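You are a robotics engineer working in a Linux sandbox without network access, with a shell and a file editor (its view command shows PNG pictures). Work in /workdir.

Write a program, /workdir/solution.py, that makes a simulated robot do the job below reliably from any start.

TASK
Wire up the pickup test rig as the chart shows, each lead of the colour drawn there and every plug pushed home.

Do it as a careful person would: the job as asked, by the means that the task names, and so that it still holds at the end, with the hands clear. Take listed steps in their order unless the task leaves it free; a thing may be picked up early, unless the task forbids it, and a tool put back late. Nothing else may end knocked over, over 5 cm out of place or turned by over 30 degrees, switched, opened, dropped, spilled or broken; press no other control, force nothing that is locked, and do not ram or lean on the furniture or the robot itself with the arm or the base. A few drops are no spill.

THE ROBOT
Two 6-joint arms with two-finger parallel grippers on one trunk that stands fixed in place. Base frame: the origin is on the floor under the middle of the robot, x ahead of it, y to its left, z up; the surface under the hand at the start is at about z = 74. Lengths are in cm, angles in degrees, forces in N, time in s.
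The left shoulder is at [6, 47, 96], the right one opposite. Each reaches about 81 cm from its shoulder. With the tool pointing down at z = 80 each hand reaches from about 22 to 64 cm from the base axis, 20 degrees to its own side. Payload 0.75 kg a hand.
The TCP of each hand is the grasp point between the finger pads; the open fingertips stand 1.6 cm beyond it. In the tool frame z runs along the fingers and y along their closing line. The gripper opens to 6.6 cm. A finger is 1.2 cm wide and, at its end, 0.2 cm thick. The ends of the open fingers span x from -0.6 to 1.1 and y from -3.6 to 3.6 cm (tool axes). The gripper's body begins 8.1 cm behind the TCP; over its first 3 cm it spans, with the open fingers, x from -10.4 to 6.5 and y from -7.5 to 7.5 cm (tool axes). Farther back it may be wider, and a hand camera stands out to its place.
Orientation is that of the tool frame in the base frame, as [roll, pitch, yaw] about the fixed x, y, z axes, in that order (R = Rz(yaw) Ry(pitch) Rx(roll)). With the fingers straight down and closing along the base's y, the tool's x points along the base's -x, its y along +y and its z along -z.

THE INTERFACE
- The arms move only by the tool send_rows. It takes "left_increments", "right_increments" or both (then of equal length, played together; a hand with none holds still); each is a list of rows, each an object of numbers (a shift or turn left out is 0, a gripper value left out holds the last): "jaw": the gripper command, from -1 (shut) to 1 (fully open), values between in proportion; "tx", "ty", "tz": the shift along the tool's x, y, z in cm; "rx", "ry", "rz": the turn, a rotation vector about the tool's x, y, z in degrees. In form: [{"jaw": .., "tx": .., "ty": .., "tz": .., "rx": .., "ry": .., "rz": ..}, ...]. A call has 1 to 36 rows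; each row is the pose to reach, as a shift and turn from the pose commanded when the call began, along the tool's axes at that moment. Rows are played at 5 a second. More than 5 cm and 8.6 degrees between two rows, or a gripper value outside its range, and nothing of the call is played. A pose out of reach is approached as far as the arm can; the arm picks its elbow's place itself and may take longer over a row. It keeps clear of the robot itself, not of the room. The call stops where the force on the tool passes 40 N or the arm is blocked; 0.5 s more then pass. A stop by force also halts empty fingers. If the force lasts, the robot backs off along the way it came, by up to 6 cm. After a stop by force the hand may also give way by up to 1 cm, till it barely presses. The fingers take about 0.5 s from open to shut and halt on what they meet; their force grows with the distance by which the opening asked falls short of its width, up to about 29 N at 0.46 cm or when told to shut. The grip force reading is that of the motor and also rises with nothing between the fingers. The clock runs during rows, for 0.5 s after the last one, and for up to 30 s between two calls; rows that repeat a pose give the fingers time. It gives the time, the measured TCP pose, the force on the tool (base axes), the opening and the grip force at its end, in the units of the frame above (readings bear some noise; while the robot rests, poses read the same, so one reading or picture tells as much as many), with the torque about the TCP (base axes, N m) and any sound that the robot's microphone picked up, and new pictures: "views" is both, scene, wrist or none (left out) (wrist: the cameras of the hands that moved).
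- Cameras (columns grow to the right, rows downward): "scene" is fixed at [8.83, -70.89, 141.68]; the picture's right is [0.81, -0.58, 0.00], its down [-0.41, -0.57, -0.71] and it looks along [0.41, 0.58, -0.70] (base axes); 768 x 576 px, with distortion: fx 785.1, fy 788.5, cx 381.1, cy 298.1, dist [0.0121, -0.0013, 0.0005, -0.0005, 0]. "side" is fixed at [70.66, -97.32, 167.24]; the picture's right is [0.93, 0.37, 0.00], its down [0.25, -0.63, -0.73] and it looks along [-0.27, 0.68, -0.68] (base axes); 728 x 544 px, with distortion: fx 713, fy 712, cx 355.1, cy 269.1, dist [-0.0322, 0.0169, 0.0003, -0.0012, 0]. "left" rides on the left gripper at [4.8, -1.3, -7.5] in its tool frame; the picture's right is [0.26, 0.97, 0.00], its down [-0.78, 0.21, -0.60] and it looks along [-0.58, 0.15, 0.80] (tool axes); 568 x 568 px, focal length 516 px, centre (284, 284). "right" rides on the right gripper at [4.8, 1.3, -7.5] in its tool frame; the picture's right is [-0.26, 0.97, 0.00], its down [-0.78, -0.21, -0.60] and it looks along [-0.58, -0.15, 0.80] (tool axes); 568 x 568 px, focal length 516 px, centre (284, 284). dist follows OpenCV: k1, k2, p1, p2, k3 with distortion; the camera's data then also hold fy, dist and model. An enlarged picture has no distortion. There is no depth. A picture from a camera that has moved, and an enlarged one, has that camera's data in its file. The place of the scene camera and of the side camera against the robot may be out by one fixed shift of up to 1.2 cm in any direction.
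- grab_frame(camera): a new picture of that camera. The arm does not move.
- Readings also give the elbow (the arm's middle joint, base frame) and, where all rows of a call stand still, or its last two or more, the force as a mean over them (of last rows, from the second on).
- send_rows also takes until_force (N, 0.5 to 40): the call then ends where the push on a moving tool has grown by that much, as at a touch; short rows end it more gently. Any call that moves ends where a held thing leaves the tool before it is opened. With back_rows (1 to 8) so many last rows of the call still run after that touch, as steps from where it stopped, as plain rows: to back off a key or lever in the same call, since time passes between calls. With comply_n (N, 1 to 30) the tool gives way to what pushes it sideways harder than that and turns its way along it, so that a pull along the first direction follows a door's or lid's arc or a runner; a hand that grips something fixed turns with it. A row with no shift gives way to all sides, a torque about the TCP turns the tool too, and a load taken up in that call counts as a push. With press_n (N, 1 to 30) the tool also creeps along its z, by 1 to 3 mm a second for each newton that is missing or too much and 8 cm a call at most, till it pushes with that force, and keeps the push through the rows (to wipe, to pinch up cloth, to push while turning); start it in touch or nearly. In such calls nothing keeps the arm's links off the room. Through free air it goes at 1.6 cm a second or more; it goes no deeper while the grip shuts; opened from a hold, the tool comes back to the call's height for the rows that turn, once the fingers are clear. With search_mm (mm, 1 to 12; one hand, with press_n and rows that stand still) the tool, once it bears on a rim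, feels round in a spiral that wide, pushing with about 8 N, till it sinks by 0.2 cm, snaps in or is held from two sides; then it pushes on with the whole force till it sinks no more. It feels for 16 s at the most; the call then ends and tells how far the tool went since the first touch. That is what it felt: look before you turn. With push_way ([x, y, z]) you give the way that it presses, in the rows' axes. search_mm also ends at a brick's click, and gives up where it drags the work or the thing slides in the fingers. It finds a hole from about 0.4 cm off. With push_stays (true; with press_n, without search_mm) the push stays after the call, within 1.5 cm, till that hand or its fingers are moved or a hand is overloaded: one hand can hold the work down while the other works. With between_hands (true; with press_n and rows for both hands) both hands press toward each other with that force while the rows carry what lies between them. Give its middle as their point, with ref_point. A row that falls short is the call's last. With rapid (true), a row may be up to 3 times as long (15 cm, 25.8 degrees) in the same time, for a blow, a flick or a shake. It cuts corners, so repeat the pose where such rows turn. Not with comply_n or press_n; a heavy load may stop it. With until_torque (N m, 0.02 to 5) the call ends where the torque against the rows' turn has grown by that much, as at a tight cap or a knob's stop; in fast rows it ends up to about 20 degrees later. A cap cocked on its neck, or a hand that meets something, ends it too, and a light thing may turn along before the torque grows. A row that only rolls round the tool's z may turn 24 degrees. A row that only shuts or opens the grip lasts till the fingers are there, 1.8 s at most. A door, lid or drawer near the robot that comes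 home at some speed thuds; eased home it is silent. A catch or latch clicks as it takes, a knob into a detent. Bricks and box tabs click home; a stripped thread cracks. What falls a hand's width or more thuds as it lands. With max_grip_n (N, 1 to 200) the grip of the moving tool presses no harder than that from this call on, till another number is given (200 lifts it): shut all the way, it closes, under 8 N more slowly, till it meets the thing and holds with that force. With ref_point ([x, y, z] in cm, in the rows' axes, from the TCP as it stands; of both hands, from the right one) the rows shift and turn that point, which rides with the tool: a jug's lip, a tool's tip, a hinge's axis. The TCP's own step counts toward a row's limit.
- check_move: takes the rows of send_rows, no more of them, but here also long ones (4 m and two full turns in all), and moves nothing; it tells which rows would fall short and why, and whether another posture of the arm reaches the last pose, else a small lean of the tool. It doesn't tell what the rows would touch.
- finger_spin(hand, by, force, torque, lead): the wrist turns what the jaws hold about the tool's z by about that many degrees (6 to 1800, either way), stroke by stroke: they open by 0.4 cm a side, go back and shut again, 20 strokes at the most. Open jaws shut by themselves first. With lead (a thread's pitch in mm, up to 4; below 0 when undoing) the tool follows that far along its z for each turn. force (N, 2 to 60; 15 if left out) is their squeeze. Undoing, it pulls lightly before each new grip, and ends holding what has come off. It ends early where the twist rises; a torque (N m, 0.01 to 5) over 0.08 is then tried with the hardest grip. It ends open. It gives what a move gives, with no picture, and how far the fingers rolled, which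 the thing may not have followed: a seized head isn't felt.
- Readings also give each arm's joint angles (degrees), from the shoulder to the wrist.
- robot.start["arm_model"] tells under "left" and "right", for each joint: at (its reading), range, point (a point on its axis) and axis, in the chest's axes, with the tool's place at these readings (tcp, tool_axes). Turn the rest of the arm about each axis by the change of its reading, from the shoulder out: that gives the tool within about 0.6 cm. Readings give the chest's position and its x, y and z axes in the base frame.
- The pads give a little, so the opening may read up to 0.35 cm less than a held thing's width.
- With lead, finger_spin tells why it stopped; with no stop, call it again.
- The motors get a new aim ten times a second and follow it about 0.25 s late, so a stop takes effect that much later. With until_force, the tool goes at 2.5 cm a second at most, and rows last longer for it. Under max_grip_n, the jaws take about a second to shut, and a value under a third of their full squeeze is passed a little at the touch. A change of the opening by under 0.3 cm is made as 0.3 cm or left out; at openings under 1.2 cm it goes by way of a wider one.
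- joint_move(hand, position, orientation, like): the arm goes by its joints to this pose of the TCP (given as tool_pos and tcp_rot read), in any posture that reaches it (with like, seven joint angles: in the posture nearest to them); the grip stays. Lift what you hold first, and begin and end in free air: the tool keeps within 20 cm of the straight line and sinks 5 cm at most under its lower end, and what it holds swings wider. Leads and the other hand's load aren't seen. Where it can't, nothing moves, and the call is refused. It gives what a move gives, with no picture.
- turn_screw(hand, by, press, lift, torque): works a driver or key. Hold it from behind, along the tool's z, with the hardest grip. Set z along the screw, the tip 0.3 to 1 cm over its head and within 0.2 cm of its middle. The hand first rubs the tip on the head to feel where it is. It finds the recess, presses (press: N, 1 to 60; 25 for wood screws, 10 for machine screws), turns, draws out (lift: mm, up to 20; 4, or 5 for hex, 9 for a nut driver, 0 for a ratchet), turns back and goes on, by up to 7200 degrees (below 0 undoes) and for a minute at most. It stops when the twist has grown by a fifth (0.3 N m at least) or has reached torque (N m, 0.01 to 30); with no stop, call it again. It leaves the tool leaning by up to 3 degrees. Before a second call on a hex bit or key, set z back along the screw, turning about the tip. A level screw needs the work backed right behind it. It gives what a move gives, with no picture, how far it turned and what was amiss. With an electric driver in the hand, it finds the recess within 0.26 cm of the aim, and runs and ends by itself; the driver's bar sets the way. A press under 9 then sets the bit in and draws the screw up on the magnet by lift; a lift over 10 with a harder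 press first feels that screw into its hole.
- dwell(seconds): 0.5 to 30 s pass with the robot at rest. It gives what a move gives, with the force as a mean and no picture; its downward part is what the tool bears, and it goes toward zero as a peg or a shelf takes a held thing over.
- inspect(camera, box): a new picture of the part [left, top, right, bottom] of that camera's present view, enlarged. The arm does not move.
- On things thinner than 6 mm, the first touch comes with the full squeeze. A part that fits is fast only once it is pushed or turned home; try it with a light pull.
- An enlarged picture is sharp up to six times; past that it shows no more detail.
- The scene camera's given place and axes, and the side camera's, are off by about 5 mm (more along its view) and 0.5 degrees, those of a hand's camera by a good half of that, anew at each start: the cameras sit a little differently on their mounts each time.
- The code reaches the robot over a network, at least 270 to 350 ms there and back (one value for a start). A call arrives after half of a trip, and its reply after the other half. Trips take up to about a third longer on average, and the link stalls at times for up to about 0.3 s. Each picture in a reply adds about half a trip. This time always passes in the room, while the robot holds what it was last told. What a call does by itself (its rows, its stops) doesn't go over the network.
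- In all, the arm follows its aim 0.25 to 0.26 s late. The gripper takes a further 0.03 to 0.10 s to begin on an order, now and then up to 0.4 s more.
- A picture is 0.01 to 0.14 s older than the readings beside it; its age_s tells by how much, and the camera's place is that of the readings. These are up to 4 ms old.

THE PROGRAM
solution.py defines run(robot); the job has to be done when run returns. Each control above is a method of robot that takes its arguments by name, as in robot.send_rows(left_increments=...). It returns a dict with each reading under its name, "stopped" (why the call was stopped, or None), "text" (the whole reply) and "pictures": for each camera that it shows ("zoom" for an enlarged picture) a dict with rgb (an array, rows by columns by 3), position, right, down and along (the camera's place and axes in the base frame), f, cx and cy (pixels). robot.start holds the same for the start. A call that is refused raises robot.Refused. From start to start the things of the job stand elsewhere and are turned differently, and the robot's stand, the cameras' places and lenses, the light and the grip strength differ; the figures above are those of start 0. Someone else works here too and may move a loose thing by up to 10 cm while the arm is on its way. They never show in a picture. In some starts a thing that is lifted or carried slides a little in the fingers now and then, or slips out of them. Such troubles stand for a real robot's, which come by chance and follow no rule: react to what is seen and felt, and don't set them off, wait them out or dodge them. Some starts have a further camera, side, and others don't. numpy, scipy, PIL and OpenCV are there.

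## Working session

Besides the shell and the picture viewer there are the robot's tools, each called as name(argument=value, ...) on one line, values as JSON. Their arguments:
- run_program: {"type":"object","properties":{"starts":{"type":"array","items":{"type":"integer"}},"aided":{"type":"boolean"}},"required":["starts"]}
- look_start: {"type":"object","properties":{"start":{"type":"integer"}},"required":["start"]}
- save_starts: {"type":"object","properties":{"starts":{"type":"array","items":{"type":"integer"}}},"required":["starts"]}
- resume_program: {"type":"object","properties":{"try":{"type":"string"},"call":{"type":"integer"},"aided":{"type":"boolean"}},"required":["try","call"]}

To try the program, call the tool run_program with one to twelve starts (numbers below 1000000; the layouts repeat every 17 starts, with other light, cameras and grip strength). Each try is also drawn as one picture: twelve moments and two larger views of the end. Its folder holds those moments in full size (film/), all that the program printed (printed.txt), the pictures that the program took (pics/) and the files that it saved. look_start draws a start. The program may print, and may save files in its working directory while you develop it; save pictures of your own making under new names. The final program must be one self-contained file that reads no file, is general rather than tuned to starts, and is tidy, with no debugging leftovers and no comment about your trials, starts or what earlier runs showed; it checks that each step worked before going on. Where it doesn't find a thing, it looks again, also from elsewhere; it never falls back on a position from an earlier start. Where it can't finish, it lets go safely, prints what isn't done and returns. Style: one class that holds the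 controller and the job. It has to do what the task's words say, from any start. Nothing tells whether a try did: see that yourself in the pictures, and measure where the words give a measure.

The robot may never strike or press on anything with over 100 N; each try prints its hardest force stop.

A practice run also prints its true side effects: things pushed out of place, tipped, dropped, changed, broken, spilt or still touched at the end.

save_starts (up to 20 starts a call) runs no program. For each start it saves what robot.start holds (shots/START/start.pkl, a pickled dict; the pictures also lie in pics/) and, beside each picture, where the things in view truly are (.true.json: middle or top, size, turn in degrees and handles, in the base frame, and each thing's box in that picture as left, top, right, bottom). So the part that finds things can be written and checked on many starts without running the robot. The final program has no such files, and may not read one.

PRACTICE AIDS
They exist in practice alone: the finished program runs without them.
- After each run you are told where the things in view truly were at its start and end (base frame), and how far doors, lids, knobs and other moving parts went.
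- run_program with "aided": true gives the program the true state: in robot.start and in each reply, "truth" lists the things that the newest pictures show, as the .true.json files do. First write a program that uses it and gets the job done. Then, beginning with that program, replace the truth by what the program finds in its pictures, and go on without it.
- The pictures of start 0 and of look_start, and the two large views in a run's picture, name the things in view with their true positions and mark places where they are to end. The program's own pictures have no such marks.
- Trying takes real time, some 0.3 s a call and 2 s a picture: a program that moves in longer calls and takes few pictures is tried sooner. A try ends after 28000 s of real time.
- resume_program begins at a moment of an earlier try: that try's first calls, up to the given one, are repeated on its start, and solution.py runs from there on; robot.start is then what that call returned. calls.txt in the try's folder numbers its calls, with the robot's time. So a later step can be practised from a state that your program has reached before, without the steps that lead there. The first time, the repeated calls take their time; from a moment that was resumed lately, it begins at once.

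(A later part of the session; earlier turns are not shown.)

run_program(starts=[41,42,43,44,45,46,53,54,51,52,49,56], aided=true)

```text
start 41: the program ran to its end; ended at 1127 s after 471 calls; force stops 1, the hardest at 40 N; side effects: none; picture: runs/037_start41/film.png
truly, at the start (base frame, cm): blue lead middle [67.1, 43.4, 74.3]; blue plug middle [70.0, 34.3, 74.6], turned 142.0 degrees; blue plug middle [66.1, 33.9, 74.6], turned 53.0 degrees; yellow lead middle [54.4, 39.9, 74.3]; yellow plug middle [58.9, 31.5, 74.6], turned 150.0 degrees; yellow plug middle [55.0, 30.3, 74.6], turned 156.0 degrees; red lead middle [51.8, 42.2, 74.5]; red plug middle [50.7, 32.9, 74.6], turned -174.0 degrees; red plug middle [47.0, 34.4, 74.6], turned 159.0 degrees; black lead middle [35.5, 44.9, 74.3]; black plug middle [41.4, 37.4, 74.6], turned 164.0 degrees; black plug middle [37.8, 35.6, 74.6], turned 145.0 degrees; green lead middle [68.1, -22.8, 74.3]; green plug middle [67.9, -13.3, 74.6], turned 61.0 degrees; green plug middle [64.1, -14.2, 74.6], turned 148.0 degrees; black lead middle [61.4, -23.9, 74.3]
truly, at the end (base frame, cm): blue lead middle [58.3, 12.6, 85.9]; blue plug middle [51.1, 12.1, 79.3], turned 87.0 degrees; blue plug middle [61.7, 19.5, 79.3], turned 107.0 degrees; yellow lead middle [57.5, 4.9, 86.9]; yellow plug middle [51.1, 7.3, 79.3], turned 108.0 degrees; yellow plug middle [61.7, 8.5, 79.3], turned 108.0 degrees; red lead middle [50.3, 42.5, 75.8]; red plug middle [49.8, 33.3, 74.8], turned 177.0 degrees; red plug middle [46.2, 34.7, 74.6], turned 159.0 degrees; black lead middle [45.5, 14.6, 80.0]; black plug middle [40.3, 10.9, 79.3], turned 97.0 degrees; black plug middle [45.6, 10.1, 75.9], turned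 165.0 degrees; green lead middle [57.6, 2.4, 87.2]; green plug middle [51.1, 2.5, 79.3], turned 75.0 degrees; green plug middle [61.7, -2.5, 79.3], turned 64.0 degrees; black lead middle [60.1, -24.5, 74.3]
green lead: stopped in row 1 (right hand): the force on the tool passed its limit at 40 N (the readings are from after the stop); the commanded pose is now the measured one
black lead: the plug does not snap into amp in
black lead: the left hand does not have the plug
black lead: the right hand does not have the cord
black lead: the right hand does not have the cord

start 42: the program ran to its end; ended at 1355 s after 569 calls; force stops 0; side effects: none; picture: runs/037_start42/film.png
truly, at the start (base frame, cm): blue lead middle [56.1, 32.7, 74.3]; blue plug middle [56.0, 23.2, 74.6], turned 123.0 degrees; blue plug middle [52.1, 24.0, 74.6], turned 34.0 degrees; yellow lead middle [45.4, 34.1, 74.3]; yellow plug middle [47.1, 24.7, 74.6], turned 112.0 degrees; yellow plug middle [43.1, 24.8, 74.6], turned 121.0 degrees; red lead middle [36.0, 30.4, 74.3]; red plug middle [38.8, 21.6, 74.6], turned 145.0 degrees; red plug middle [34.8, 21.2, 74.6], turned 141.0 degrees; black lead middle [25.4, 33.2, 74.3]; black plug middle [28.8, 24.3, 74.6], turned 147.0 degrees; black plug middle [24.9, 23.7, 74.6], turned 128.0 degrees; green lead middle [58.6, -32.2, 74.3]; green plug middle [55.0, -23.4, 74.6], turned 82.0 degrees; green plug middle [51.7, -25.6, 74.6], turned 170.0 degrees; black lead middle [45.3, -33.5, 74.3]
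truly, at the end (base frame, cm): blue lead middle [44.7, 6.8, 85.5]; blue plug middle [51.7, 9.5, 79.3], turned 104.0 degrees; blue plug middle [41.1, 2.1, 79.3], turned -15.0 degrees; yellow lead middle [47.4, -5.6, 86.4]; yellow plug middle [41.1, -2.7, 79.3], turned 90.0 degrees; yellow plug middle [51.7, -1.5, 79.3], turned 101.0 degrees; red lead middle [34.8, 14.9, 84.8]; red plug middle [41.1, 11.0, 79.6], turned 103.0 degrees; red plug middle [30.4, 12.0, 79.6], turned 5.0 degrees; black lead middle [27.9, 5.9, 86.7]; black plug middle [30.3, 0.9, 79.3], turned 87.0 degrees; black plug middle [30.3, 7.1, 79.3], turned 70.0 degrees; green lead middle [47.7, -7.1, 86.8]; green plug middle [41.1, -7.5, 79.3], turned 81.0 degrees; green plug middle [51.7, -12.5, 79.3], turned 76.0 degrees; black lead middle [34.1, -15.4, 84.9]

start 43: the program ran to its end; ended at 1468 s after 618 calls; force stops 0; side effects: none; picture: runs/037_start43/film.png
truly, at the start (base frame, cm): blue lead middle [64.9, 30.2, 74.3]; blue plug middle [67.3, 21.0, 74.6], turned 138.0 degrees; blue plug middle [63.3, 20.8, 74.6], turned 50.0 degrees; yellow lead middle [58.0, 34.4, 74.3]; yellow plug middle [58.4, 24.9, 74.6], turned 105.0 degrees; yellow plug middle [54.4, 25.6, 74.6], turned 114.0 degrees; red lead middle [45.1, 33.1, 74.3]; red plug middle [48.3, 24.4, 74.6], turned 148.0 degrees; red plug middle [44.3, 23.8, 74.6], turned 144.0 degrees; black lead middle [34.6, 29.5, 74.3]; black plug middle [36.8, 20.2, 74.6], turned 139.0 degrees; black plug middle [32.8, 20.2, 74.6], turned 121.0 degrees; green lead middle [60.7, -39.7, 74.3]; green plug middle [59.9, -30.6, 74.6], turned 40.0 degrees; green plug middle [56.0, -31.3, 74.6], turned 127.0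 degrees; black lead middle [50.2, -33.8, 74.3]
truly, at the end (base frame, cm): blue lead middle [58.3, 2.9, 86.3]; blue plug middle [51.1, 2.1, 79.3], turned 103.0 degrees; blue plug middle [61.7, 9.5, 79.3], turned 108.0 degrees; yellow lead middle [57.5, -4.6, 87.3]; yellow plug middle [51.1, -2.7, 79.3], turned 101.0 degrees; yellow plug middle [61.7, -1.5, 79.4], turned 122.0 degrees; red lead middle [44.6, 14.6, 84.7]; red plug middle [51.1, 11.0, 79.6], turned 103.0 degrees; red plug middle [40.3, 11.9, 79.5], turned 12.0 degrees; black lead middle [40.9, 5.9, 84.8]; black plug middle [40.3, 0.9, 79.3], turned 89.0 degrees; black plug middle [40.3, 7.1, 79.3], turned -80.0 degrees; green lead middle [54.1, -9.4, 86.7]; green plug middle [61.7, -12.5, 79.3], turned 74.0 degrees; green plug middle [51.1, -7.5, 79.3], turned -109.0 degrees; black lead middle [38.8, -10.4, 84.0]

start 44: the program ran to its end; ended at 1512 s after 625 calls; force stops 0; side effects: none; picture: runs/037_start44/film.png
truly, at the start (base frame, cm): blue lead middle [64.9, 39.2, 74.3]; blue plug middle [63.0, 29.9, 74.6], turned -10.0 degrees; blue plug middle [61.8, 30.8, 74.6], turned 158.0 degrees; yellow lead middle [54.3, 35.3, 74.3]; yellow plug middle [52.4, 26.1, 74.6], turned 30.0 degrees; yellow plug middle [48.8, 27.4, 74.6], turned 20.0 degrees; red lead middle [44.0, 37.1, 74.3]; red plug middle [44.4, 27.8, 74.6], turned 130.0 degrees; red plug middle [40.4, 28.5, 74.6], turned 126.0 degrees; black lead middle [33.8, 38.3, 74.3]; black plug middle [33.8, 28.7, 74.6], turned 126.0 degrees; black plug middle [29.9, 29.6, 74.6], turned 107.0 degrees; green lead middle [57.4, -32.0, 74.3]; green plug middle [60.1, -22.8, 74.6], turned 44.0 degrees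; green plug middle [56.1, -22.5, 74.6], turned 131.0 degrees; black lead middle [47.7, -30.7, 74.3]
truly, at the end (base frame, cm): blue lead middle [51.5, 9.7, 87.7]; blue plug middle [56.7, 14.5, 79.3], turned 107.0 degrees; blue plug middle [46.1, 7.1, 79.3], turned -81.0 degrees; yellow lead middle [52.3, -0.1, 87.0]; yellow plug middle [46.1, 2.3, 79.3], turned 98.0 degrees; yellow plug middle [56.7, 3.5, 79.3], turned 107.0 degrees; red lead middle [39.2, 19.6, 84.8]; red plug middle [46.1, 16.0, 79.6], turned 105.0 degrees; red plug middle [35.3, 16.9, 79.5], turned 16.0 degrees; black lead middle [33.1, 12.2, 85.0]; black plug middle [35.3, 5.9, 79.3], turned 94.0 degrees; black plug middle [35.3, 12.1, 79.3], turned 9.0 degrees; green lead middle [50.0, -7.0, 85.5]; green plug middle [56.7, -7.5, 79.3], turned 70.0 degrees; green plug middle [46.1, -2.5, 79.3], turned -173.0 degrees; black lead middle [33.4, -5.4, 84.6]
blue lead: the plug is no longer there

start 45: the program ran to its end; ended at 1561 s after 650 calls; force stops 1, the hardest at 40 N; side effects: none; picture: runs/037_start45/film.png
truly, at the start (base frame, cm): blue lead middle [72.2, 29.6, 74.3]; blue plug middle [68.4, 20.8, 74.6], turned 101.0 degrees; blue plug middle [65.2, 23.1, 74.6], turned 12.0 degrees; yellow lead middle [56.2, 34.8, 74.3]; yellow plug middle [59.7, 25.9, 74.6], turned 124.0 degrees; yellow plug middle [55.8, 25.3, 74.6], turned 132.0 degrees; red lead middle [46.7, 33.2, 74.3]; red plug middle [51.3, 25.2, 74.6], turned 158.0 degrees; red plug middle [47.5, 23.9, 74.6], turned 154.0 degrees; black lead middle [39.2, 31.1, 74.3]; black plug middle [38.8, 21.6, 74.6], turned 124.0 degrees; black plug middle [34.9, 22.6, 74.6], turned 107.0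 degrees; green lead middle [65.3, -37.2, 74.3]; green plug middle [62.7, -28.0, 74.6], turned 76.0 degrees; green plug middle [59.2, -29.9, 74.6], turned 163.0 degrees; black lead middle [53.2, -33.7, 74.3]
truly, at the end (base frame, cm): blue lead middle [58.0, 3.2, 86.6]; blue plug middle [51.1, 2.1, 79.3], turned 106.0 degrees; blue plug middle [61.7, 9.5, 79.3], turned 110.0 degrees; yellow lead middle [55.2, 0.8, 84.7]; yellow plug middle [61.7, -1.5, 79.3], turned 127.0 degrees; yellow plug middle [51.1, -2.7, 79.3], turned -18.0 degrees; red lead middle [46.2, 9.4, 87.7]; red plug middle [40.3, 11.8, 79.5], turned 102.0 degrees; red plug middle [51.1, 11.0, 79.6], turned 110.0 degrees; black lead middle [44.2, 5.0, 84.0]; black plug middle [40.3, 7.1, 79.3], turned 96.0 degrees; black plug middle [40.3, 0.9, 79.3], turned 96.0 degrees; green lead middle [57.7, -7.0, 86.7]; green plug middle [51.1, -7.5, 79.3], turned 78.0 degrees; green plug middle [61.7, -12.5, 79.3], turned 75.0 degrees; black lead middle [38.5, -10.2, 84.9]
black lead: the right hand does not have the plug
black lead: the right hand does not have the plug

start 46: the program ran to its end; ended at 1467 s after 585 calls; force stops 0; side effects: none; picture: runs/037_start46/film.png
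truly, at the start (base frame, cm): blue lead middle [73.4, 41.3, 74.3]; blue plug middle [70.4, 32.3, 74.6], turned 105.0 degrees; blue plug middle [66.9, 34.3, 74.6], turned 16.0 degrees; yellow lead middle [61.4, 42.2, 74.3]; yellow plug middle [58.7, 33.0, 74.6], turned 86.0 degrees; yellow plug middle [55.2, 34.9, 74.6], turned 95.0 degrees; red lead middle [46.8, 44.3, 74.3]; red plug middle [50.2, 35.6, 74.6], turned 149.0 degrees; red plug middle [46.2, 35.0, 74.6], turned 145.0 degrees; black lead middle [35.1, 44.6, 74.3]; black plug middle [38.3, 35.6, 74.6], turned 146.0 degrees; black plug middle [34.4, 35.0, 74.6], turned 127.0 degrees; green lead middle [59.3, -29.1, 74.3]; green plug middle [63.0, -20.3, 74.6], turned 37.0 degrees; green plug middle [59.1, -19.6, 74.6], turned 124.0 degrees; black lead middle [50.6, -24.2, 74.3]
truly, at the end (base frame, cm): blue lead middle [58.4, 13.0, 86.4]; blue plug middle [51.1, 12.1, 79.3], turned 122.0 degrees; blue plug middle [61.7, 19.5, 79.3], turned 107.0 degrees; yellow lead middle [57.3, 4.8, 86.9]; yellow plug middle [51.1, 7.3, 79.3], turned 107.0 degrees; yellow plug middle [61.7, 8.5, 79.3], turned 108.0 degrees; red lead middle [44.5, 24.6, 84.6]; red plug middle [51.1, 21.0, 79.6], turned 108.0 degrees; red plug middle [40.3, 21.9, 79.6], turned 15.0 degrees; black lead middle [39.7, 15.6, 85.0]; black plug middle [40.3, 10.9, 79.3], turned 102.0 degrees; black plug middle [40.3, 17.1, 79.3], turned 14.0 degrees; green lead middle [54.4, -1.1, 83.1]; green plug middle [61.7, -2.5, 79.3], turned 70.0 degrees; green plug middle [51.1, 2.5, 79.3], turned 176.0 degrees; black lead middle [44.9, -6.3, 87.0]

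start 53: the program ran to its end; ended at 1478 s after 600 calls; force stops 0; side effects: none; picture: runs/037_start53/film.png
truly, at the start (base frame, cm): blue lead middle [68.8, 31.9, 74.3]; blue plug middle [71.6, 22.8, 74.6], turned 141.0 degrees; blue plug middle [67.7, 22.4, 74.6], turned 52.0 degrees; yellow lead middle [55.7, 32.7, 74.3]; yellow plug middle [56.8, 22.7, 74.6], turned 35.0 degrees; yellow plug middle [52.3, 24.2, 74.6], turned 132.0 degrees; red lead middle [48.3, 30.3, 74.3]; red plug middle [49.7, 21.4, 74.6], turned 144.0 degrees; red plug middle [45.6, 21.1, 74.6], turned 31.0 degrees; black lead middle [34.4, 31.6, 74.3]; black plug middle [36.9, 22.4, 74.6], turned 142.0 degrees; black plug middle [33.0, 22.1, 74.6], turned 123.0 degrees; green lead middle [61.7, -37.1, 74.3]; green plug middle [62.3, -27.6, 74.6], turned 56.0 degrees; green plug middle [58.4, -28.2, 74.6], turned 144.0 degrees; black lead middle [50.8, -34.9, 74.3]
truly, at the end (base frame, cm): blue lead middle [58.2, 3.1, 86.4]; blue plug middle [51.1, 2.1, 79.3], turned 107.0 degrees; blue plug middle [61.7, 9.5, 79.3], turned 110.0 degrees; yellow lead middle [56.2, -4.4, 87.3]; yellow plug middle [61.7, -1.5, 79.3], turned 162.0 degrees; yellow plug middle [51.1, -2.7, 79.3], turned -105.0 degrees; red lead middle [44.5, 14.6, 84.9]; red plug middle [51.1, 11.0, 79.6], turned 110.0 degrees; red plug middle [40.3, 12.0, 79.5], turned 1.0 degrees; black lead middle [42.3, 4.9, 85.3]; black plug middle [40.3, 0.9, 79.3], turned 95.0 degrees; black plug middle [40.3, 7.1, 79.3], turned 98.0 degrees; green lead middle [56.9, -8.8, 87.8]; green plug middle [51.1, -7.5, 79.3], turned 73.0 degrees; green plug middle [61.7, -12.5, 79.3], turned 77.0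 degrees; black lead middle [38.3, -9.8, 85.8]

start 54: the program ran to its end; ended at 1463 s after 601 calls; force stops 0; side effects: none; picture: runs/037_start54/film.png
truly, at the start (base frame, cm): blue lead middle [58.0, 44.0, 74.3]; blue plug middle [59.9, 34.7, 74.6], turned 135.0 degrees; blue plug middle [55.9, 34.7, 74.6], turned 46.0 degrees; yellow lead middle [50.4, 47.4, 74.3]; yellow plug middle [52.2, 38.1, 74.6], turned 112.0 degrees; yellow plug middle [48.2, 38.1, 74.6], turned 131.0 degrees; red lead middle [44.7, 44.2, 74.3]; red plug middle [44.2, 35.0, 74.6], turned 125.0 degrees; red plug middle [40.3, 36.0, 74.6], turned 121.0 degrees; black lead middle [35.3, 49.2, 74.3]; black plug middle [35.1, 39.7, 74.6], turned 125.0 degrees; black plug middle [31.2, 40.6, 74.6], turned 106.0 degrees; green lead middle [53.3, -20.3, 74.5]; green plug middle [58.6, -12.5, 74.6], turned -35.0 degrees; green plug middle [55.0, -10.8, 74.6], turned -30.0 degrees; black lead middle [52.5, -17.9, 74.4]
truly, at the end (base frame, cm): blue lead middle [51.7, 19.3, 87.5]; blue plug middle [56.7, 24.5, 79.3], turned 108.0 degrees; blue plug middle [46.1, 17.1, 79.3], turned -67.0 degrees; yellow lead middle [52.4, 10.1, 87.1]; yellow plug middle [46.1, 12.3, 79.3], turned 110.0 degrees; yellow plug middle [56.7, 13.5, 79.3], turned 108.0 degrees; red lead middle [39.3, 29.6, 84.7]; red plug middle [46.1, 26.0, 79.6], turned 104.0 degrees; red plug middle [35.3, 26.9, 79.6], turned 12.0 degrees; black lead middle [39.0, 20.7, 83.7]; black plug middle [35.3, 22.1, 79.3], turned 113.0 degrees; black plug middle [35.3, 15.9, 79.3], turned 107.0 degrees; green lead middle [51.5, 6.0, 87.9]; green plug middle [56.7, 2.5, 79.3], turned 72.0 degrees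; green plug middle [46.1, 7.5, 79.3], turned -102.0 degrees; black lead middle [40.1, 0.3, 84.1]

start 51: the program ran to its end; ended at 1417 s after 613 calls; force stops 0; side effects: none; picture: runs/037_start51/film.png
truly, at the start (base frame, cm): blue lead middle [56.1, 25.7, 74.3]; blue plug middle [57.3, 16.3, 74.6], turned 131.0 degrees; blue plug middle [53.3, 16.6, 74.6], turned 42.0 degrees; yellow lead middle [49.8, 27.4, 74.3]; yellow plug middle [48.3, 18.0, 74.6], turned 95.0 degrees; yellow plug middle [44.5, 19.4, 74.6], turned 102.0 degrees; red lead middle [38.0, 26.2, 74.3]; red plug middle [38.4, 16.9, 74.6], turned 130.0 degrees; red plug middle [34.5, 17.6, 74.6], turned 126.0 degrees; black lead middle [24.3, 25.5, 74.3]; black plug middle [26.7, 16.2, 74.6], turned 141.0 degrees; black plug middle [22.7, 16.1, 74.6], turned 122.0 degrees; green lead middle [58.6, -40.0, 74.3]; green plug middle [54.9, -31.2, 74.6], turned 82.0 degrees; green plug middle [51.7, -33.5, 74.6], turned 170.0 degrees; black lead middle [44.2, -41.9, 74.3]
truly, at the end (base frame, cm): blue lead middle [48.3, -2.1, 86.2]; blue plug middle [41.1, -2.9, 79.3], turned 98.0 degrees; blue plug middle [51.7, 4.5, 79.3], turned 104.0 degrees; yellow lead middle [47.3, -10.4, 86.7]; yellow plug middle [41.1, -7.7, 79.3], turned 92.0 degrees; yellow plug middle [51.7, -6.5, 79.3], turned 104.0 degrees; red lead middle [35.2, 6.2, 88.0]; red plug middle [41.1, 6.0, 79.6], turned 99.0 degrees; red plug middle [30.3, 6.8, 79.6], turned -90.0 degrees; black lead middle [27.8, 1.4, 86.2]; black plug middle [30.3, -4.1, 79.3], turned 85.0 degrees; black plug middle [30.3, 2.1, 79.3], turned 56.0 degrees; green lead middle [45.7, -14.6, 87.9]; green plug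 middle [51.7, -17.5, 79.3], turned 72.0 degrees; green plug middle [41.1, -12.5, 79.3], turned -108.0 degrees; black lead middle [27.9, -14.2, 86.2]

start 52: the program ran to its end; ended at 1417 s after 579 calls; force stops 0; side effects: none; picture: runs/037_start52/film.png
truly, at the start (base frame, cm): blue lead middle [57.3, 31.0, 74.3]; blue plug middle [56.3, 21.5, 74.6], turned 118.0 degrees; blue plug middle [52.5, 22.7, 74.6], turned 29.0 degrees; yellow lead middle [43.5, 31.1, 74.3]; yellow plug middle [47.7, 22.5, 74.6], turned 104.0 degrees; yellow plug middle [43.8, 21.6, 74.6], turned 75.0 degrees; red lead middle [40.1, 35.1, 74.4]; red plug middle [40.1, 26.0, 74.6], turned -171.0 degrees; red plug middle [36.0, 26.6, 74.6], turned 161.0 degrees; black lead middle [26.1, 33.8, 74.3]; black plug middle [27.6, 24.3, 74.6], turned 135.0 degrees; black plug middle [23.6, 24.5, 74.6], turned 117.0 degrees; green lead middle [52.3, -34.1, 74.3]; green plug middle [53.3, -24.6, 74.6], turned 54.0 degrees; green plug middle [49.3, -25.0, 74.6], turned 141.0 degrees; black lead middle [39.6, -37.0, 74.3]
truly, at the end (base frame, cm): blue lead middle [48.3, 2.9, 86.2]; blue plug middle [41.1, 2.1, 79.3], turned 96.0 degrees; blue plug middle [51.7, 9.5, 79.3], turned 104.0 degrees; yellow lead middle [47.3, -5.1, 86.9]; yellow plug middle [41.1, -2.7, 79.3], turned 93.0 degrees; yellow plug middle [51.7, -1.5, 79.3], turned 102.0 degrees; red lead middle [34.7, 14.7, 84.7]; red plug middle [41.1, 11.0, 79.6], turned 103.0 degrees; red plug middle [30.3, 11.9, 79.5], turned 7.0 degrees; black lead middle [28.3, 7.4, 84.6]; black plug middle [30.3, 0.9, 79.3], turned 87.0 degrees; black plug middle [30.3, 7.1, 79.3], turned 5.0 degrees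; green lead middle [45.8, -9.5, 87.9]; green plug middle [51.7, -12.5, 79.3], turned 75.0 degrees; green plug middle [41.1, -7.5, 79.3], turned -106.0 degrees; black lead middle [29.8, -8.9, 84.7]

start 49: the program ran to its end; ended at 1490 s after 617 calls; force stops 0; side effects: none; picture: runs/037_start49/film.png
truly, at the start (base frame, cm): blue lead middle [63.3, 40.7, 74.3]; blue plug middle [68.6, 32.8, 74.6], turned 158.0 degrees; blue plug middle [64.9, 31.3, 74.6], turned 69.0 degrees; yellow lead middle [54.4, 41.6, 74.3]; yellow plug middle [57.0, 32.4, 74.6], turned 121.0 degrees; yellow plug middle [53.0, 32.2, 74.6], turned 128.0 degrees; red lead middle [47.7, 40.9, 74.3]; red plug middle [48.5, 31.7, 74.6], turned 133.0 degrees; red plug middle [44.6, 32.1, 74.6], turned 129.0 degrees; black lead middle [36.3, 42.6, 74.3]; black plug middle [37.7, 33.1, 74.6], turned 134.0 degrees; black plug middle [33.7, 33.4, 74.6], turned 116.0 degrees; green lead middle [61.4, -26.0, 74.3]; green plug middle [65.0, -17.2, 74.6], turned 38.0 degrees; green plug middle [61.0, -16.5, 74.6], turned 126.0 degrees; black lead middle [47.6, -22.5, 74.4]
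truly, at the end (base frame, cm): blue lead middle [56.7, 14.3, 87.5]; blue plug middle [61.7, 19.5, 79.3], turned 106.0 degrees; blue plug middle [51.1, 12.1, 79.3], turned -67.0 degrees; yellow lead middle [57.5, 4.8, 86.8]; yellow plug middle [51.1, 7.3, 79.3], turned 110.0 degrees; yellow plug middle [61.7, 8.5, 79.3], turned 104.0 degrees; red lead middle [44.7, 24.2, 85.5]; red plug middle [51.1, 21.0, 79.6], turned 107.0 degrees; red plug middle [40.4, 21.8, 79.6], turned -3.0 degrees; black lead middle [37.7, 16.5, 86.1]; black plug middle [40.3, 10.9, 79.3], turned 101.0 degrees; black plug middle [40.3, 17.1, 79.3], turned 62.0 degrees; green lead middle [57.6, 2.5, 87.1]; green plug middle [51.1, 2.5, 79.3], turned 79.0 degrees; green plug middle [61.7, -2.5, 79.3], turned 70.0 degrees; black lead middle [44.0, 2.1, 84.7]

start 56: the program ran to its end; ended at 1227 s after 503 calls; force stops 1, the hardest at 40 N; side effects: tr volume lead is still touched; tr tone lead is still touched; picture: runs/037_start56/film.png
truly, at the start (base frame, cm): blue lead middle [66.2, 35.0, 74.3]; blue plug middle [66.1, 25.5, 74.6], turned 123.0 degrees; blue plug middle [62.2, 26.4, 74.6], turned 34.0 degrees; yellow lead middle [56.1, 29.5, 74.3]; yellow plug middle [58.6, 20.3, 74.6], turned 121.0 degrees; yellow plug middle [54.6, 20.0, 74.6], turned 128.0 degrees; red lead middle [50.2, 33.9, 74.3]; red plug middle [49.6, 24.6, 74.6], turned 124.0 degrees; red plug middle [45.7, 25.8, 74.6], turned 120.0 degrees; black lead middle [37.7, 34.6, 74.3]; black plug middle [41.5, 25.8, 74.6], turned 149.0 degrees; black plug middle [37.5, 25.1, 74.6], turned 130.0 degrees; green lead middle [60.8, -36.4, 74.3]; green plug middle [63.2, -27.1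, 74.6], turned 45.0 degrees; green plug middle [59.2, -27.0, 74.6], turned 133.0 degrees; black lead middle [48.4, -33.6, 74.3]
truly, at the end (base frame, cm): blue lead middle [58.4, 2.9, 86.1]; blue plug middle [51.1, 2.1, 79.3], turned 103.0 degrees; blue plug middle [61.7, 9.5, 79.3], turned 110.0 degrees; yellow lead middle [57.5, -4.6, 87.4]; yellow plug middle [51.1, -2.7, 79.5], turned 103.0 degrees; yellow plug middle [61.7, -1.5, 79.3], turned 122.0 degrees; red lead middle [50.2, 33.9, 74.3]; red plug middle [49.6, 24.6, 74.6], turned 124.0 degrees; red plug middle [45.7, 25.8, 74.6], turned 120.0 degrees; black lead middle [40.6, 6.6, 85.2]; black plug middle [40.3, 0.9, 79.3], turned 96.0 degrees; black plug middle [40.3, 7.1, 79.3], turned 9.0 degrees; green lead middle [57.3, -8.4, 87.7]; green plug middle [51.1, -7.5, 79.3], turned 69.0 degrees; green plug middle [61.7, -12.5, 79.3], turned 74.0 degrees; black lead middle [38.4, -9.5, 84.4]
black lead: stopped in row 4 (left hand): the force on the tool passed its limit at 40 N (the readings are from after the stop) (hand on the other arm); the commanded pose is now the measured one
black lead: the cord is caught
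black lead: the cord is caught
black lead: the cord is caught
black lead: the right hand does not have the plug
```

```bash
cd /workdir/src; wc -l *.py; cat a_base.py
```

```text
   266 a_base.py
   334 b_vision.py
     5 build.py
   957 c_class.py
    57 d_dev.py
     8 ed.py
     6 off.py
    22 t1.py
    23 t2.py
     6 t3.py
     7 t4.py
    15 t5.py
    23 t6.py
    15 t7.py
    18 t8.py
    10 t9.py
     4 x_full.py
    10 x_look.py
    27 x_sab.py
    12 x_tmp.py
    18 x_unplug.py
    11 x_watch.py
  1854 total
"""Wires up the pickup test rig with two arms.

For each lead one hand picks up a plug, and the other pinches the cord near the second plug, so that this hangs
ready. The first hand puts its plug in, takes the hanging one and puts that in too. The hand cameras find the things
and check the steps; a hole is found by sight and touch, and a plug is home when it has snapped in.
Lengths are in cm, angles in degrees, forces in N.
"""
import re
from contextlib import suppress
from functools import partial
from itertools import product
from types import SimpleNamespace

import cv2
import numpy as np
from scipy.ndimage import maximum_filter
from scipy.optimize import least_squares
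from scipy.spatial.transform import Rotation

# The chart: colour, the two sockets, and the hand on whose side they lie. Far sockets come first.
CHART = [('yellow', 'middle pickup', 'selector middle', 'left'),
         ('blue', 'neck pickup', 'selector neck', 'left'),
         ('green', 'bridge pickup', 'selector bridge', 'right'),
         ('black', 'tone out', 'amp in', 'left'),
         ('black', 'tone in', 'volume out', 'right'),
         ('black', 'selector out', 'volume in', 'right'),
         ('red', 'battery', 'amp power', 'left')]
PIN = {'yellow': 1.4, 'blue': 1.4, 'green': 1.4, 'black': 1.4, 'red': 1.0}
BODY = 1.3  # half the length of a plug's body

# The rig, from its middle. A box is its x, y, half length, half width and top.
TABLE, TOP = 74.0, 78.2
SOCKETS = {'neck pickup': (10.6, 11), 'middle pickup': (10.6, 0), 'bridge pickup': (10.6, -11),
           'selector neck': (0, 3.6), 'selector middle': (0, -1.2), 'selector bridge': (0, -6),
           'selector out': (0, -12), 'battery': (0, 12.5), 'amp power': (-10.8, 13.4), 'amp in': (-10.8, 8.6),
           'tone out': (-10.8, 2.4), 'tone in': (-10.8, -2.4), 'volume out': (-10.8, -8.6), 'volume in': (-10.8, -13.4)}
BOXES = [(0, 0, 16.5, 17.5, 75.2), (0, -4.4, 3.5, 10.9, TOP), (0, 12.5, 3.5, 3.1, TOP)] + [
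    (x, y, length, width, top) for y in (-11, 0, 11)
    for x, length, width, top in ((-10.5, 3.6, 4.7, TOP), (10.8, 3.7, 4.7, TOP), (13.5, .9, 3.6, TOP + 1))]

# The arms. Joint vectors leave out the third reading, which never moves.
SIDE = {'left': 1, 'right': -1}
OTHER = {'left': 'right', 'right': 'left'}
SHOULDER = {'left': np.array([6, 47, 96.]), 'right': np.array([6, -47, 96.])}
FACING = {'left': -70, 'right': 70}  # the azimuth in which a hand points when it works with the other one
SENSE = {'left': np.array([-1, 1, 1, -1, 1, -1]), 'right': np.ones(6)}
UPPER_ARM, FOREARM, HAND_LENGTH = np.array([5.955, 0, 30]), 30.0, 19.975
LOWEST, HIGHEST = np.array([-171, -100, 6, -171, -101, -171]), np.array([171, 67.5, 174, 171, 122, 171])
NEUTRAL = np.array([0, 0, 0, 0, 60, 0])
STIFFNESS = np.array([1.8, 5.3, 4.6, 1, 1, .5])  # N m for each degree between command and joint
FRICTION = np.array([.1, .68, .42, .2, .22, .25])  # degrees that a moving joint trails its command
SAG = np.array([0, -.14, -.11, -.8, -.3, 0])  # degrees of command for each N m of weight
DOWNWARD = np.array([1, 1, -1, 0, 0, 0])  # the way that the big joints slide in a stroke
LIKELY_ERRORS = np.array([.5, .25, .25, 3, 3, 3,  # of the joints' readings
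                          .25, .25, .25, .3, .3, .3,  # of the camera's mount: turn and shift
                          .3, .3, .7, 3, 3, 1])  # of the arm's stand against the rig
STEEP = (-25, -15, -5, 5, 15)  # tilts of the tool at which its camera looks down

# Pushes on a plug: the force, by how much the hand rocks, and a force to the side.
FIRST_PUSHES = ((6, 0), (9, 0), (9, -3), (9, 3), (11, -3))
BODY_PUSHES = ((12, 0, 0), (15, 0, 0), (17, -2.5, 0), (18, 0, 0), (18, 2.5, 0), (20, -2.5, 0), (20, 0, 2), (20, 0, -2),
               (22, -2.5, 0), (22, 2.5, 0), (24, 0, 0))
SLEEVE_PUSHES = ((5, 0, 0), (10, 0, 0), (15, 0, 0), (18, -2.5, 0), (21, 0, 0), (21, 2.5, 0), (21, 0, 2), (21, 0, -2))
PULLS = (3, 6, 9, 12, 15, 18, 20, 22, 24, 26, 28, 30, 30)

# Places in the tool frame. A plug is held at TILT to the fingers, its pin on the camera's side; a cord at CORD_TILT.
TILT, CORD_TILT, OPEN = 50, 70, 6.6
GRASP, TABLE_GRASP = np.array([.05, 0, 1]), np.array([.15, 0, 1.25])
PINCH, CORNER = np.array([.2, 0, .4]), np.array([.75, 0, 1.55])
FINGER = ((1.65, -.3, .88, .3), (-1.5, -1, 1.55, 1.3), (-5, -1.6, 2.4, 3.5))  # z, span of x, thickness
HAND = np.array([p for x0, x1, y, z0, z1 in ((-3, 3, 7.6, -11.1, -8.1), (-10.4, 6.5, 2.3, -12, -8.1),
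                                             (-1.5, 2, 4.2, -8.1, -4.5), (-3.5, 3.5, 3.5, -20, -12))
                 for p in product(np.linspace(x0, x1, 8), np.linspace(-y, y, 7), (z0, z1))])
UP, ACROSS, LEVEL = np.array([0, 0, 1.]), np.array([0, 1., 0]), np.array([1, 1, 0.])


# ---------------------------------------------------------------- geometry

def length(v):
    return np.linalg.norm(v, axis=-1)


def unit(v):
    return np.asarray(v, float) / length(v)[..., None]


def turn(degrees):
    """The rotation matrix of a rotation vector."""
    return cv2.Rodrigues(np.radians(np.asarray(degrees, float)))[0]


def pose(R=np.eye(3), p=(0, 0, 0)):
    T = np.eye(4)
    T[:3, :3], T[:3, 3] = R, p
    return T


def inverse(T):
    return pose(T[:3, :3].T, -T[:3, :3].T @ T[:3, 3])


def moved(T, points):
    return np.asarray(points) @ T[:3, :3].T + T[:3, 3]


def twist(A, B):
    """The shift and the turn that lead from pose A to pose B."""
    return np.r_[B[:3, 3] - A[:3, 3], Rotation.from_matrix(B[:3, :3] @ A[:3, :3].T).as_rotvec(degrees=True)]


def heading(azimuth):
    return turn(UP * azimuth)[:, 0]


def azimuth_of(d):
    return np.degrees(np.arctan2(d[1], d[0]))


def tilt_of(axis):
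    return np.degrees(np.arctan2(axis[0], axis[2]))


def lean(azimuth, tilt):
    """The tool points toward the azimuth, by tilt from straight down; above 0 the camera is underneath."""
    return turn(UP * azimuth) @ turn(ACROSS * -tilt) @ np.diag([-1., 1, -1])


def grasp_frame(axis, closing, tilt=TILT):
    """The tool's orientation that has a thing's axis at this tilt to the fingers and closes across it."""
    closing = unit(closing - axis * (closing @ axis))
    return np.c_[np.cross(closing, axis), closing, axis] @ turn(ACROSS * -tilt)


def taking(axis, azimuth, slant):
    """The tool's orientation toward the azimuth in which it takes a hanging plug, rolled by at least this slant."""
    across = heading(azimuth + 90)
    aside = axis @ across
    return grasp_frame(unit(axis + across * np.copysign(max(np.radians(slant) - abs(aside), 0), aside)), across)


def upright(axis, azimuth):
    """The tool's orientation toward the azimuth that has this axis of the tool frame point straight down."""
    across = unit(np.cross(UP, axis))
    return lean(azimuth, 90) @ np.array([axis, across, np.cross(axis, across)])


def slant_of(axis):
    return np.degrees(np.arccos(-axis[2]))


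def square_to(axis):
    """Two directions at right angles to each other and to the axis."""
    return np.linalg.svd(axis[None])[2][1:]


def grid(centre, half, step):
    spans = [c + np.arange(-(h // step), h // step + 1) * step for c, h in zip(centre, half)]
    return np.stack(np.meshgrid(*spans), -1).reshape(-1, 3)


def between(points, at, places):
    """Linear interpolation between the rows of points, which stand at these places."""
    return np.array([np.interp(at, places, column) for column in np.transpose(points)]).T


def finger_points(width):
    """Points on the surface of both fingers at this opening."""
    slices = between(FINGER, np.linspace(0, 2, 7), range(3))
    return np.array([(x, side * (width / 2 + y), z) for side in (-1, 1) for z, x0, x1, thick in slices
                     for x in (x0, x1) for y in (-.04, thick)])


# ---------------------------------------------------------------- the arm's model

def links(hand, q):
    """The joints' axes, a point on each, and the tool's pose."""
    frames = [np.eye(3)]
    for angle, axis in zip(q * SENSE[hand], (UP, ACROSS, ACROSS, UP, ACROSS, UP)):
        frames.append(frames[-1] @ turn(axis * angle))
    axes = np.array([R[:, k] for R, k in zip(frames, (2, 1, 1, 2, 1, 2))]) * SENSE[hand][:, None]
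    elbow = SHOULDER[hand] + frames[2] @ UPPER_ARM
    wrist = elbow + frames[3][:, 2] * FOREARM
    return axes, np.repeat([SHOULDER[hand], elbow, wrist], 2, 0), pose(frames[6], wrist + frames[6][:, 2] * HAND_LENGTH)


def forward(hand, q):
    return links(hand, q)[2]


def postures(hand, T):
    """Both postures of the wrist that give this pose, and how far the wrist is from the shoulder."""
    w = T[:3, 3] - HAND_LENGTH * T[:3, 2] - SHOULDER[hand]
    upper, crook = length(UPPER_ARM), np.arctan2(UPPER_ARM[0], UPPER_ARM[2])
    bend = np.arccos(np.clip((w @ w - upper ** 2 - FOREARM ** 2) / (2 * upper * FOREARM), -1, 1))
    rise = np.arctan2(length(w[:2]), w[2]) - np.arctan2(FOREARM * np.sin(bend), upper + FOREARM * np.cos(bend))
    arm = np.degrees([np.arctan2(w[1], w[0]), rise - crook, bend + crook])
    W = (turn(UP * arm[0]) @ turn(ACROSS * (arm[1] + arm[2]))).T @ T[:3, :3]
    wrist = np.degrees([np.arctan2(W[1, 2], W[0, 2]), np.arccos(np.clip(W[2, 2], -1, 1)),
                        np.arctan2(W[2, 1], -W[2, 0])])
    flipped = (wrist * [1, -1, 1] + [0, 180, 0]) % 360 - 180
    return [np.r_[arm, end] * SENSE[hand] for end in (wrist, flipped)], length(w)


def jacobian(hand, q, point=(0, 0, 0)):
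    """The shift of a point of the tool, and the tool's turn, for a degree of each joint."""
    axes, pivots, T = links(hand, q)
    return np.r_[np.radians(np.cross(axes, moved(T, point) - pivots)).T, axes.T]


def sag(hand, q):
    """What the command has to add to a posture for the arm's own weight."""
    axes, pivots, T = links(hand, q)
    shoulder, elbow, wrist = pivots[::2]
    masses = [(.8, shoulder + .7 * (elbow - shoulder), 1), (.35, elbow + .35 * (wrist - elbow), 2),
              (.42, elbow + .83 * (wrist - elbow), 3), (.75, moved(T, [-.7, 0, -.53 * HAND_LENGTH]), 5)]
    torque = sum((np.cross(place - pivots, -UP * 9.81 * kg) * axes).sum(1) * (np.arange(6) <= last)
                 for kg, place, last in masses)
    return SAG * torque / 100


def strain(hand, q, point, force):
    """What the command has to add to a posture for this point of the tool to push with this force."""
    return np.degrees(jacobian(hand, q, point)[:3].T @ force) / 100 / STIFFNESS


def platform_gap(hand, q):
    """How far the hand stays from the robot's own platform."""
    x, _, z = moved(forward(hand, q), HAND).T
    return np.maximum(x - 17.2, z - 83.5).min()


def offset(x):
    return pose(turn(x[:3]), x[3:])


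def stand(errors):
    """The small motion that takes an arm's own frame into that of the rig."""
    middle = pose(p=(45, 0, TOP))
    return middle @ offset(errors[12:]) @ inverse(middle)


def true_camera(hand, view, errors):
    return stand(errors) @ forward(hand, view.q + errors[:6]) @ view.mount @ offset(errors[6:12])


def row(hand, start, q):
    """The row that leads from one joint command to another."""
    step = twist(pose(), inverse(forward(hand, start)) @ forward(hand, q))
    return dict(zip(('tx', 'ty', 'tz', 'rx', 'ry', 'rz'), step.tolist()))


def rows_needed(hand, path, pace):
    """The share of a row that each step of a path takes, at this many cm to a row."""
    poses = [forward(hand, q) for q in path]
    steps = np.array([twist(A, B) for A, B in zip(poses, poses[1:])])
    return np.max([length(steps[:, :3]) / pace, length(steps[:, 3:]) / 7.5, abs(np.diff(path, axis=0)).max(1) / 12], 0)


def paced(paths, pace):
    """The hands' paths, which run in step, cut into rows that begin and end gently."""
    paths = {hand: between(path, np.linspace(0, 1, 61), np.linspace(0, 1, len(path))) for hand, path in paths.items()}
    marks = np.r_[0, np.cumsum(np.max([rows_needed(hand, path, pace) for hand, path in paths.items()], 0) + 1e-6)]
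    cuts = np.linspace(0, marks[-1], int(marks[-1]) + 2)[1:]
    if len(cuts) > 2:
        cuts = np.r_[cuts[0] / 2, cuts[:-1], (cuts[-2] + 2 * cuts[-1]) / 3, cuts[-1]]
    return {hand: between(path, cuts, marks) for hand, path in paths.items()}
```

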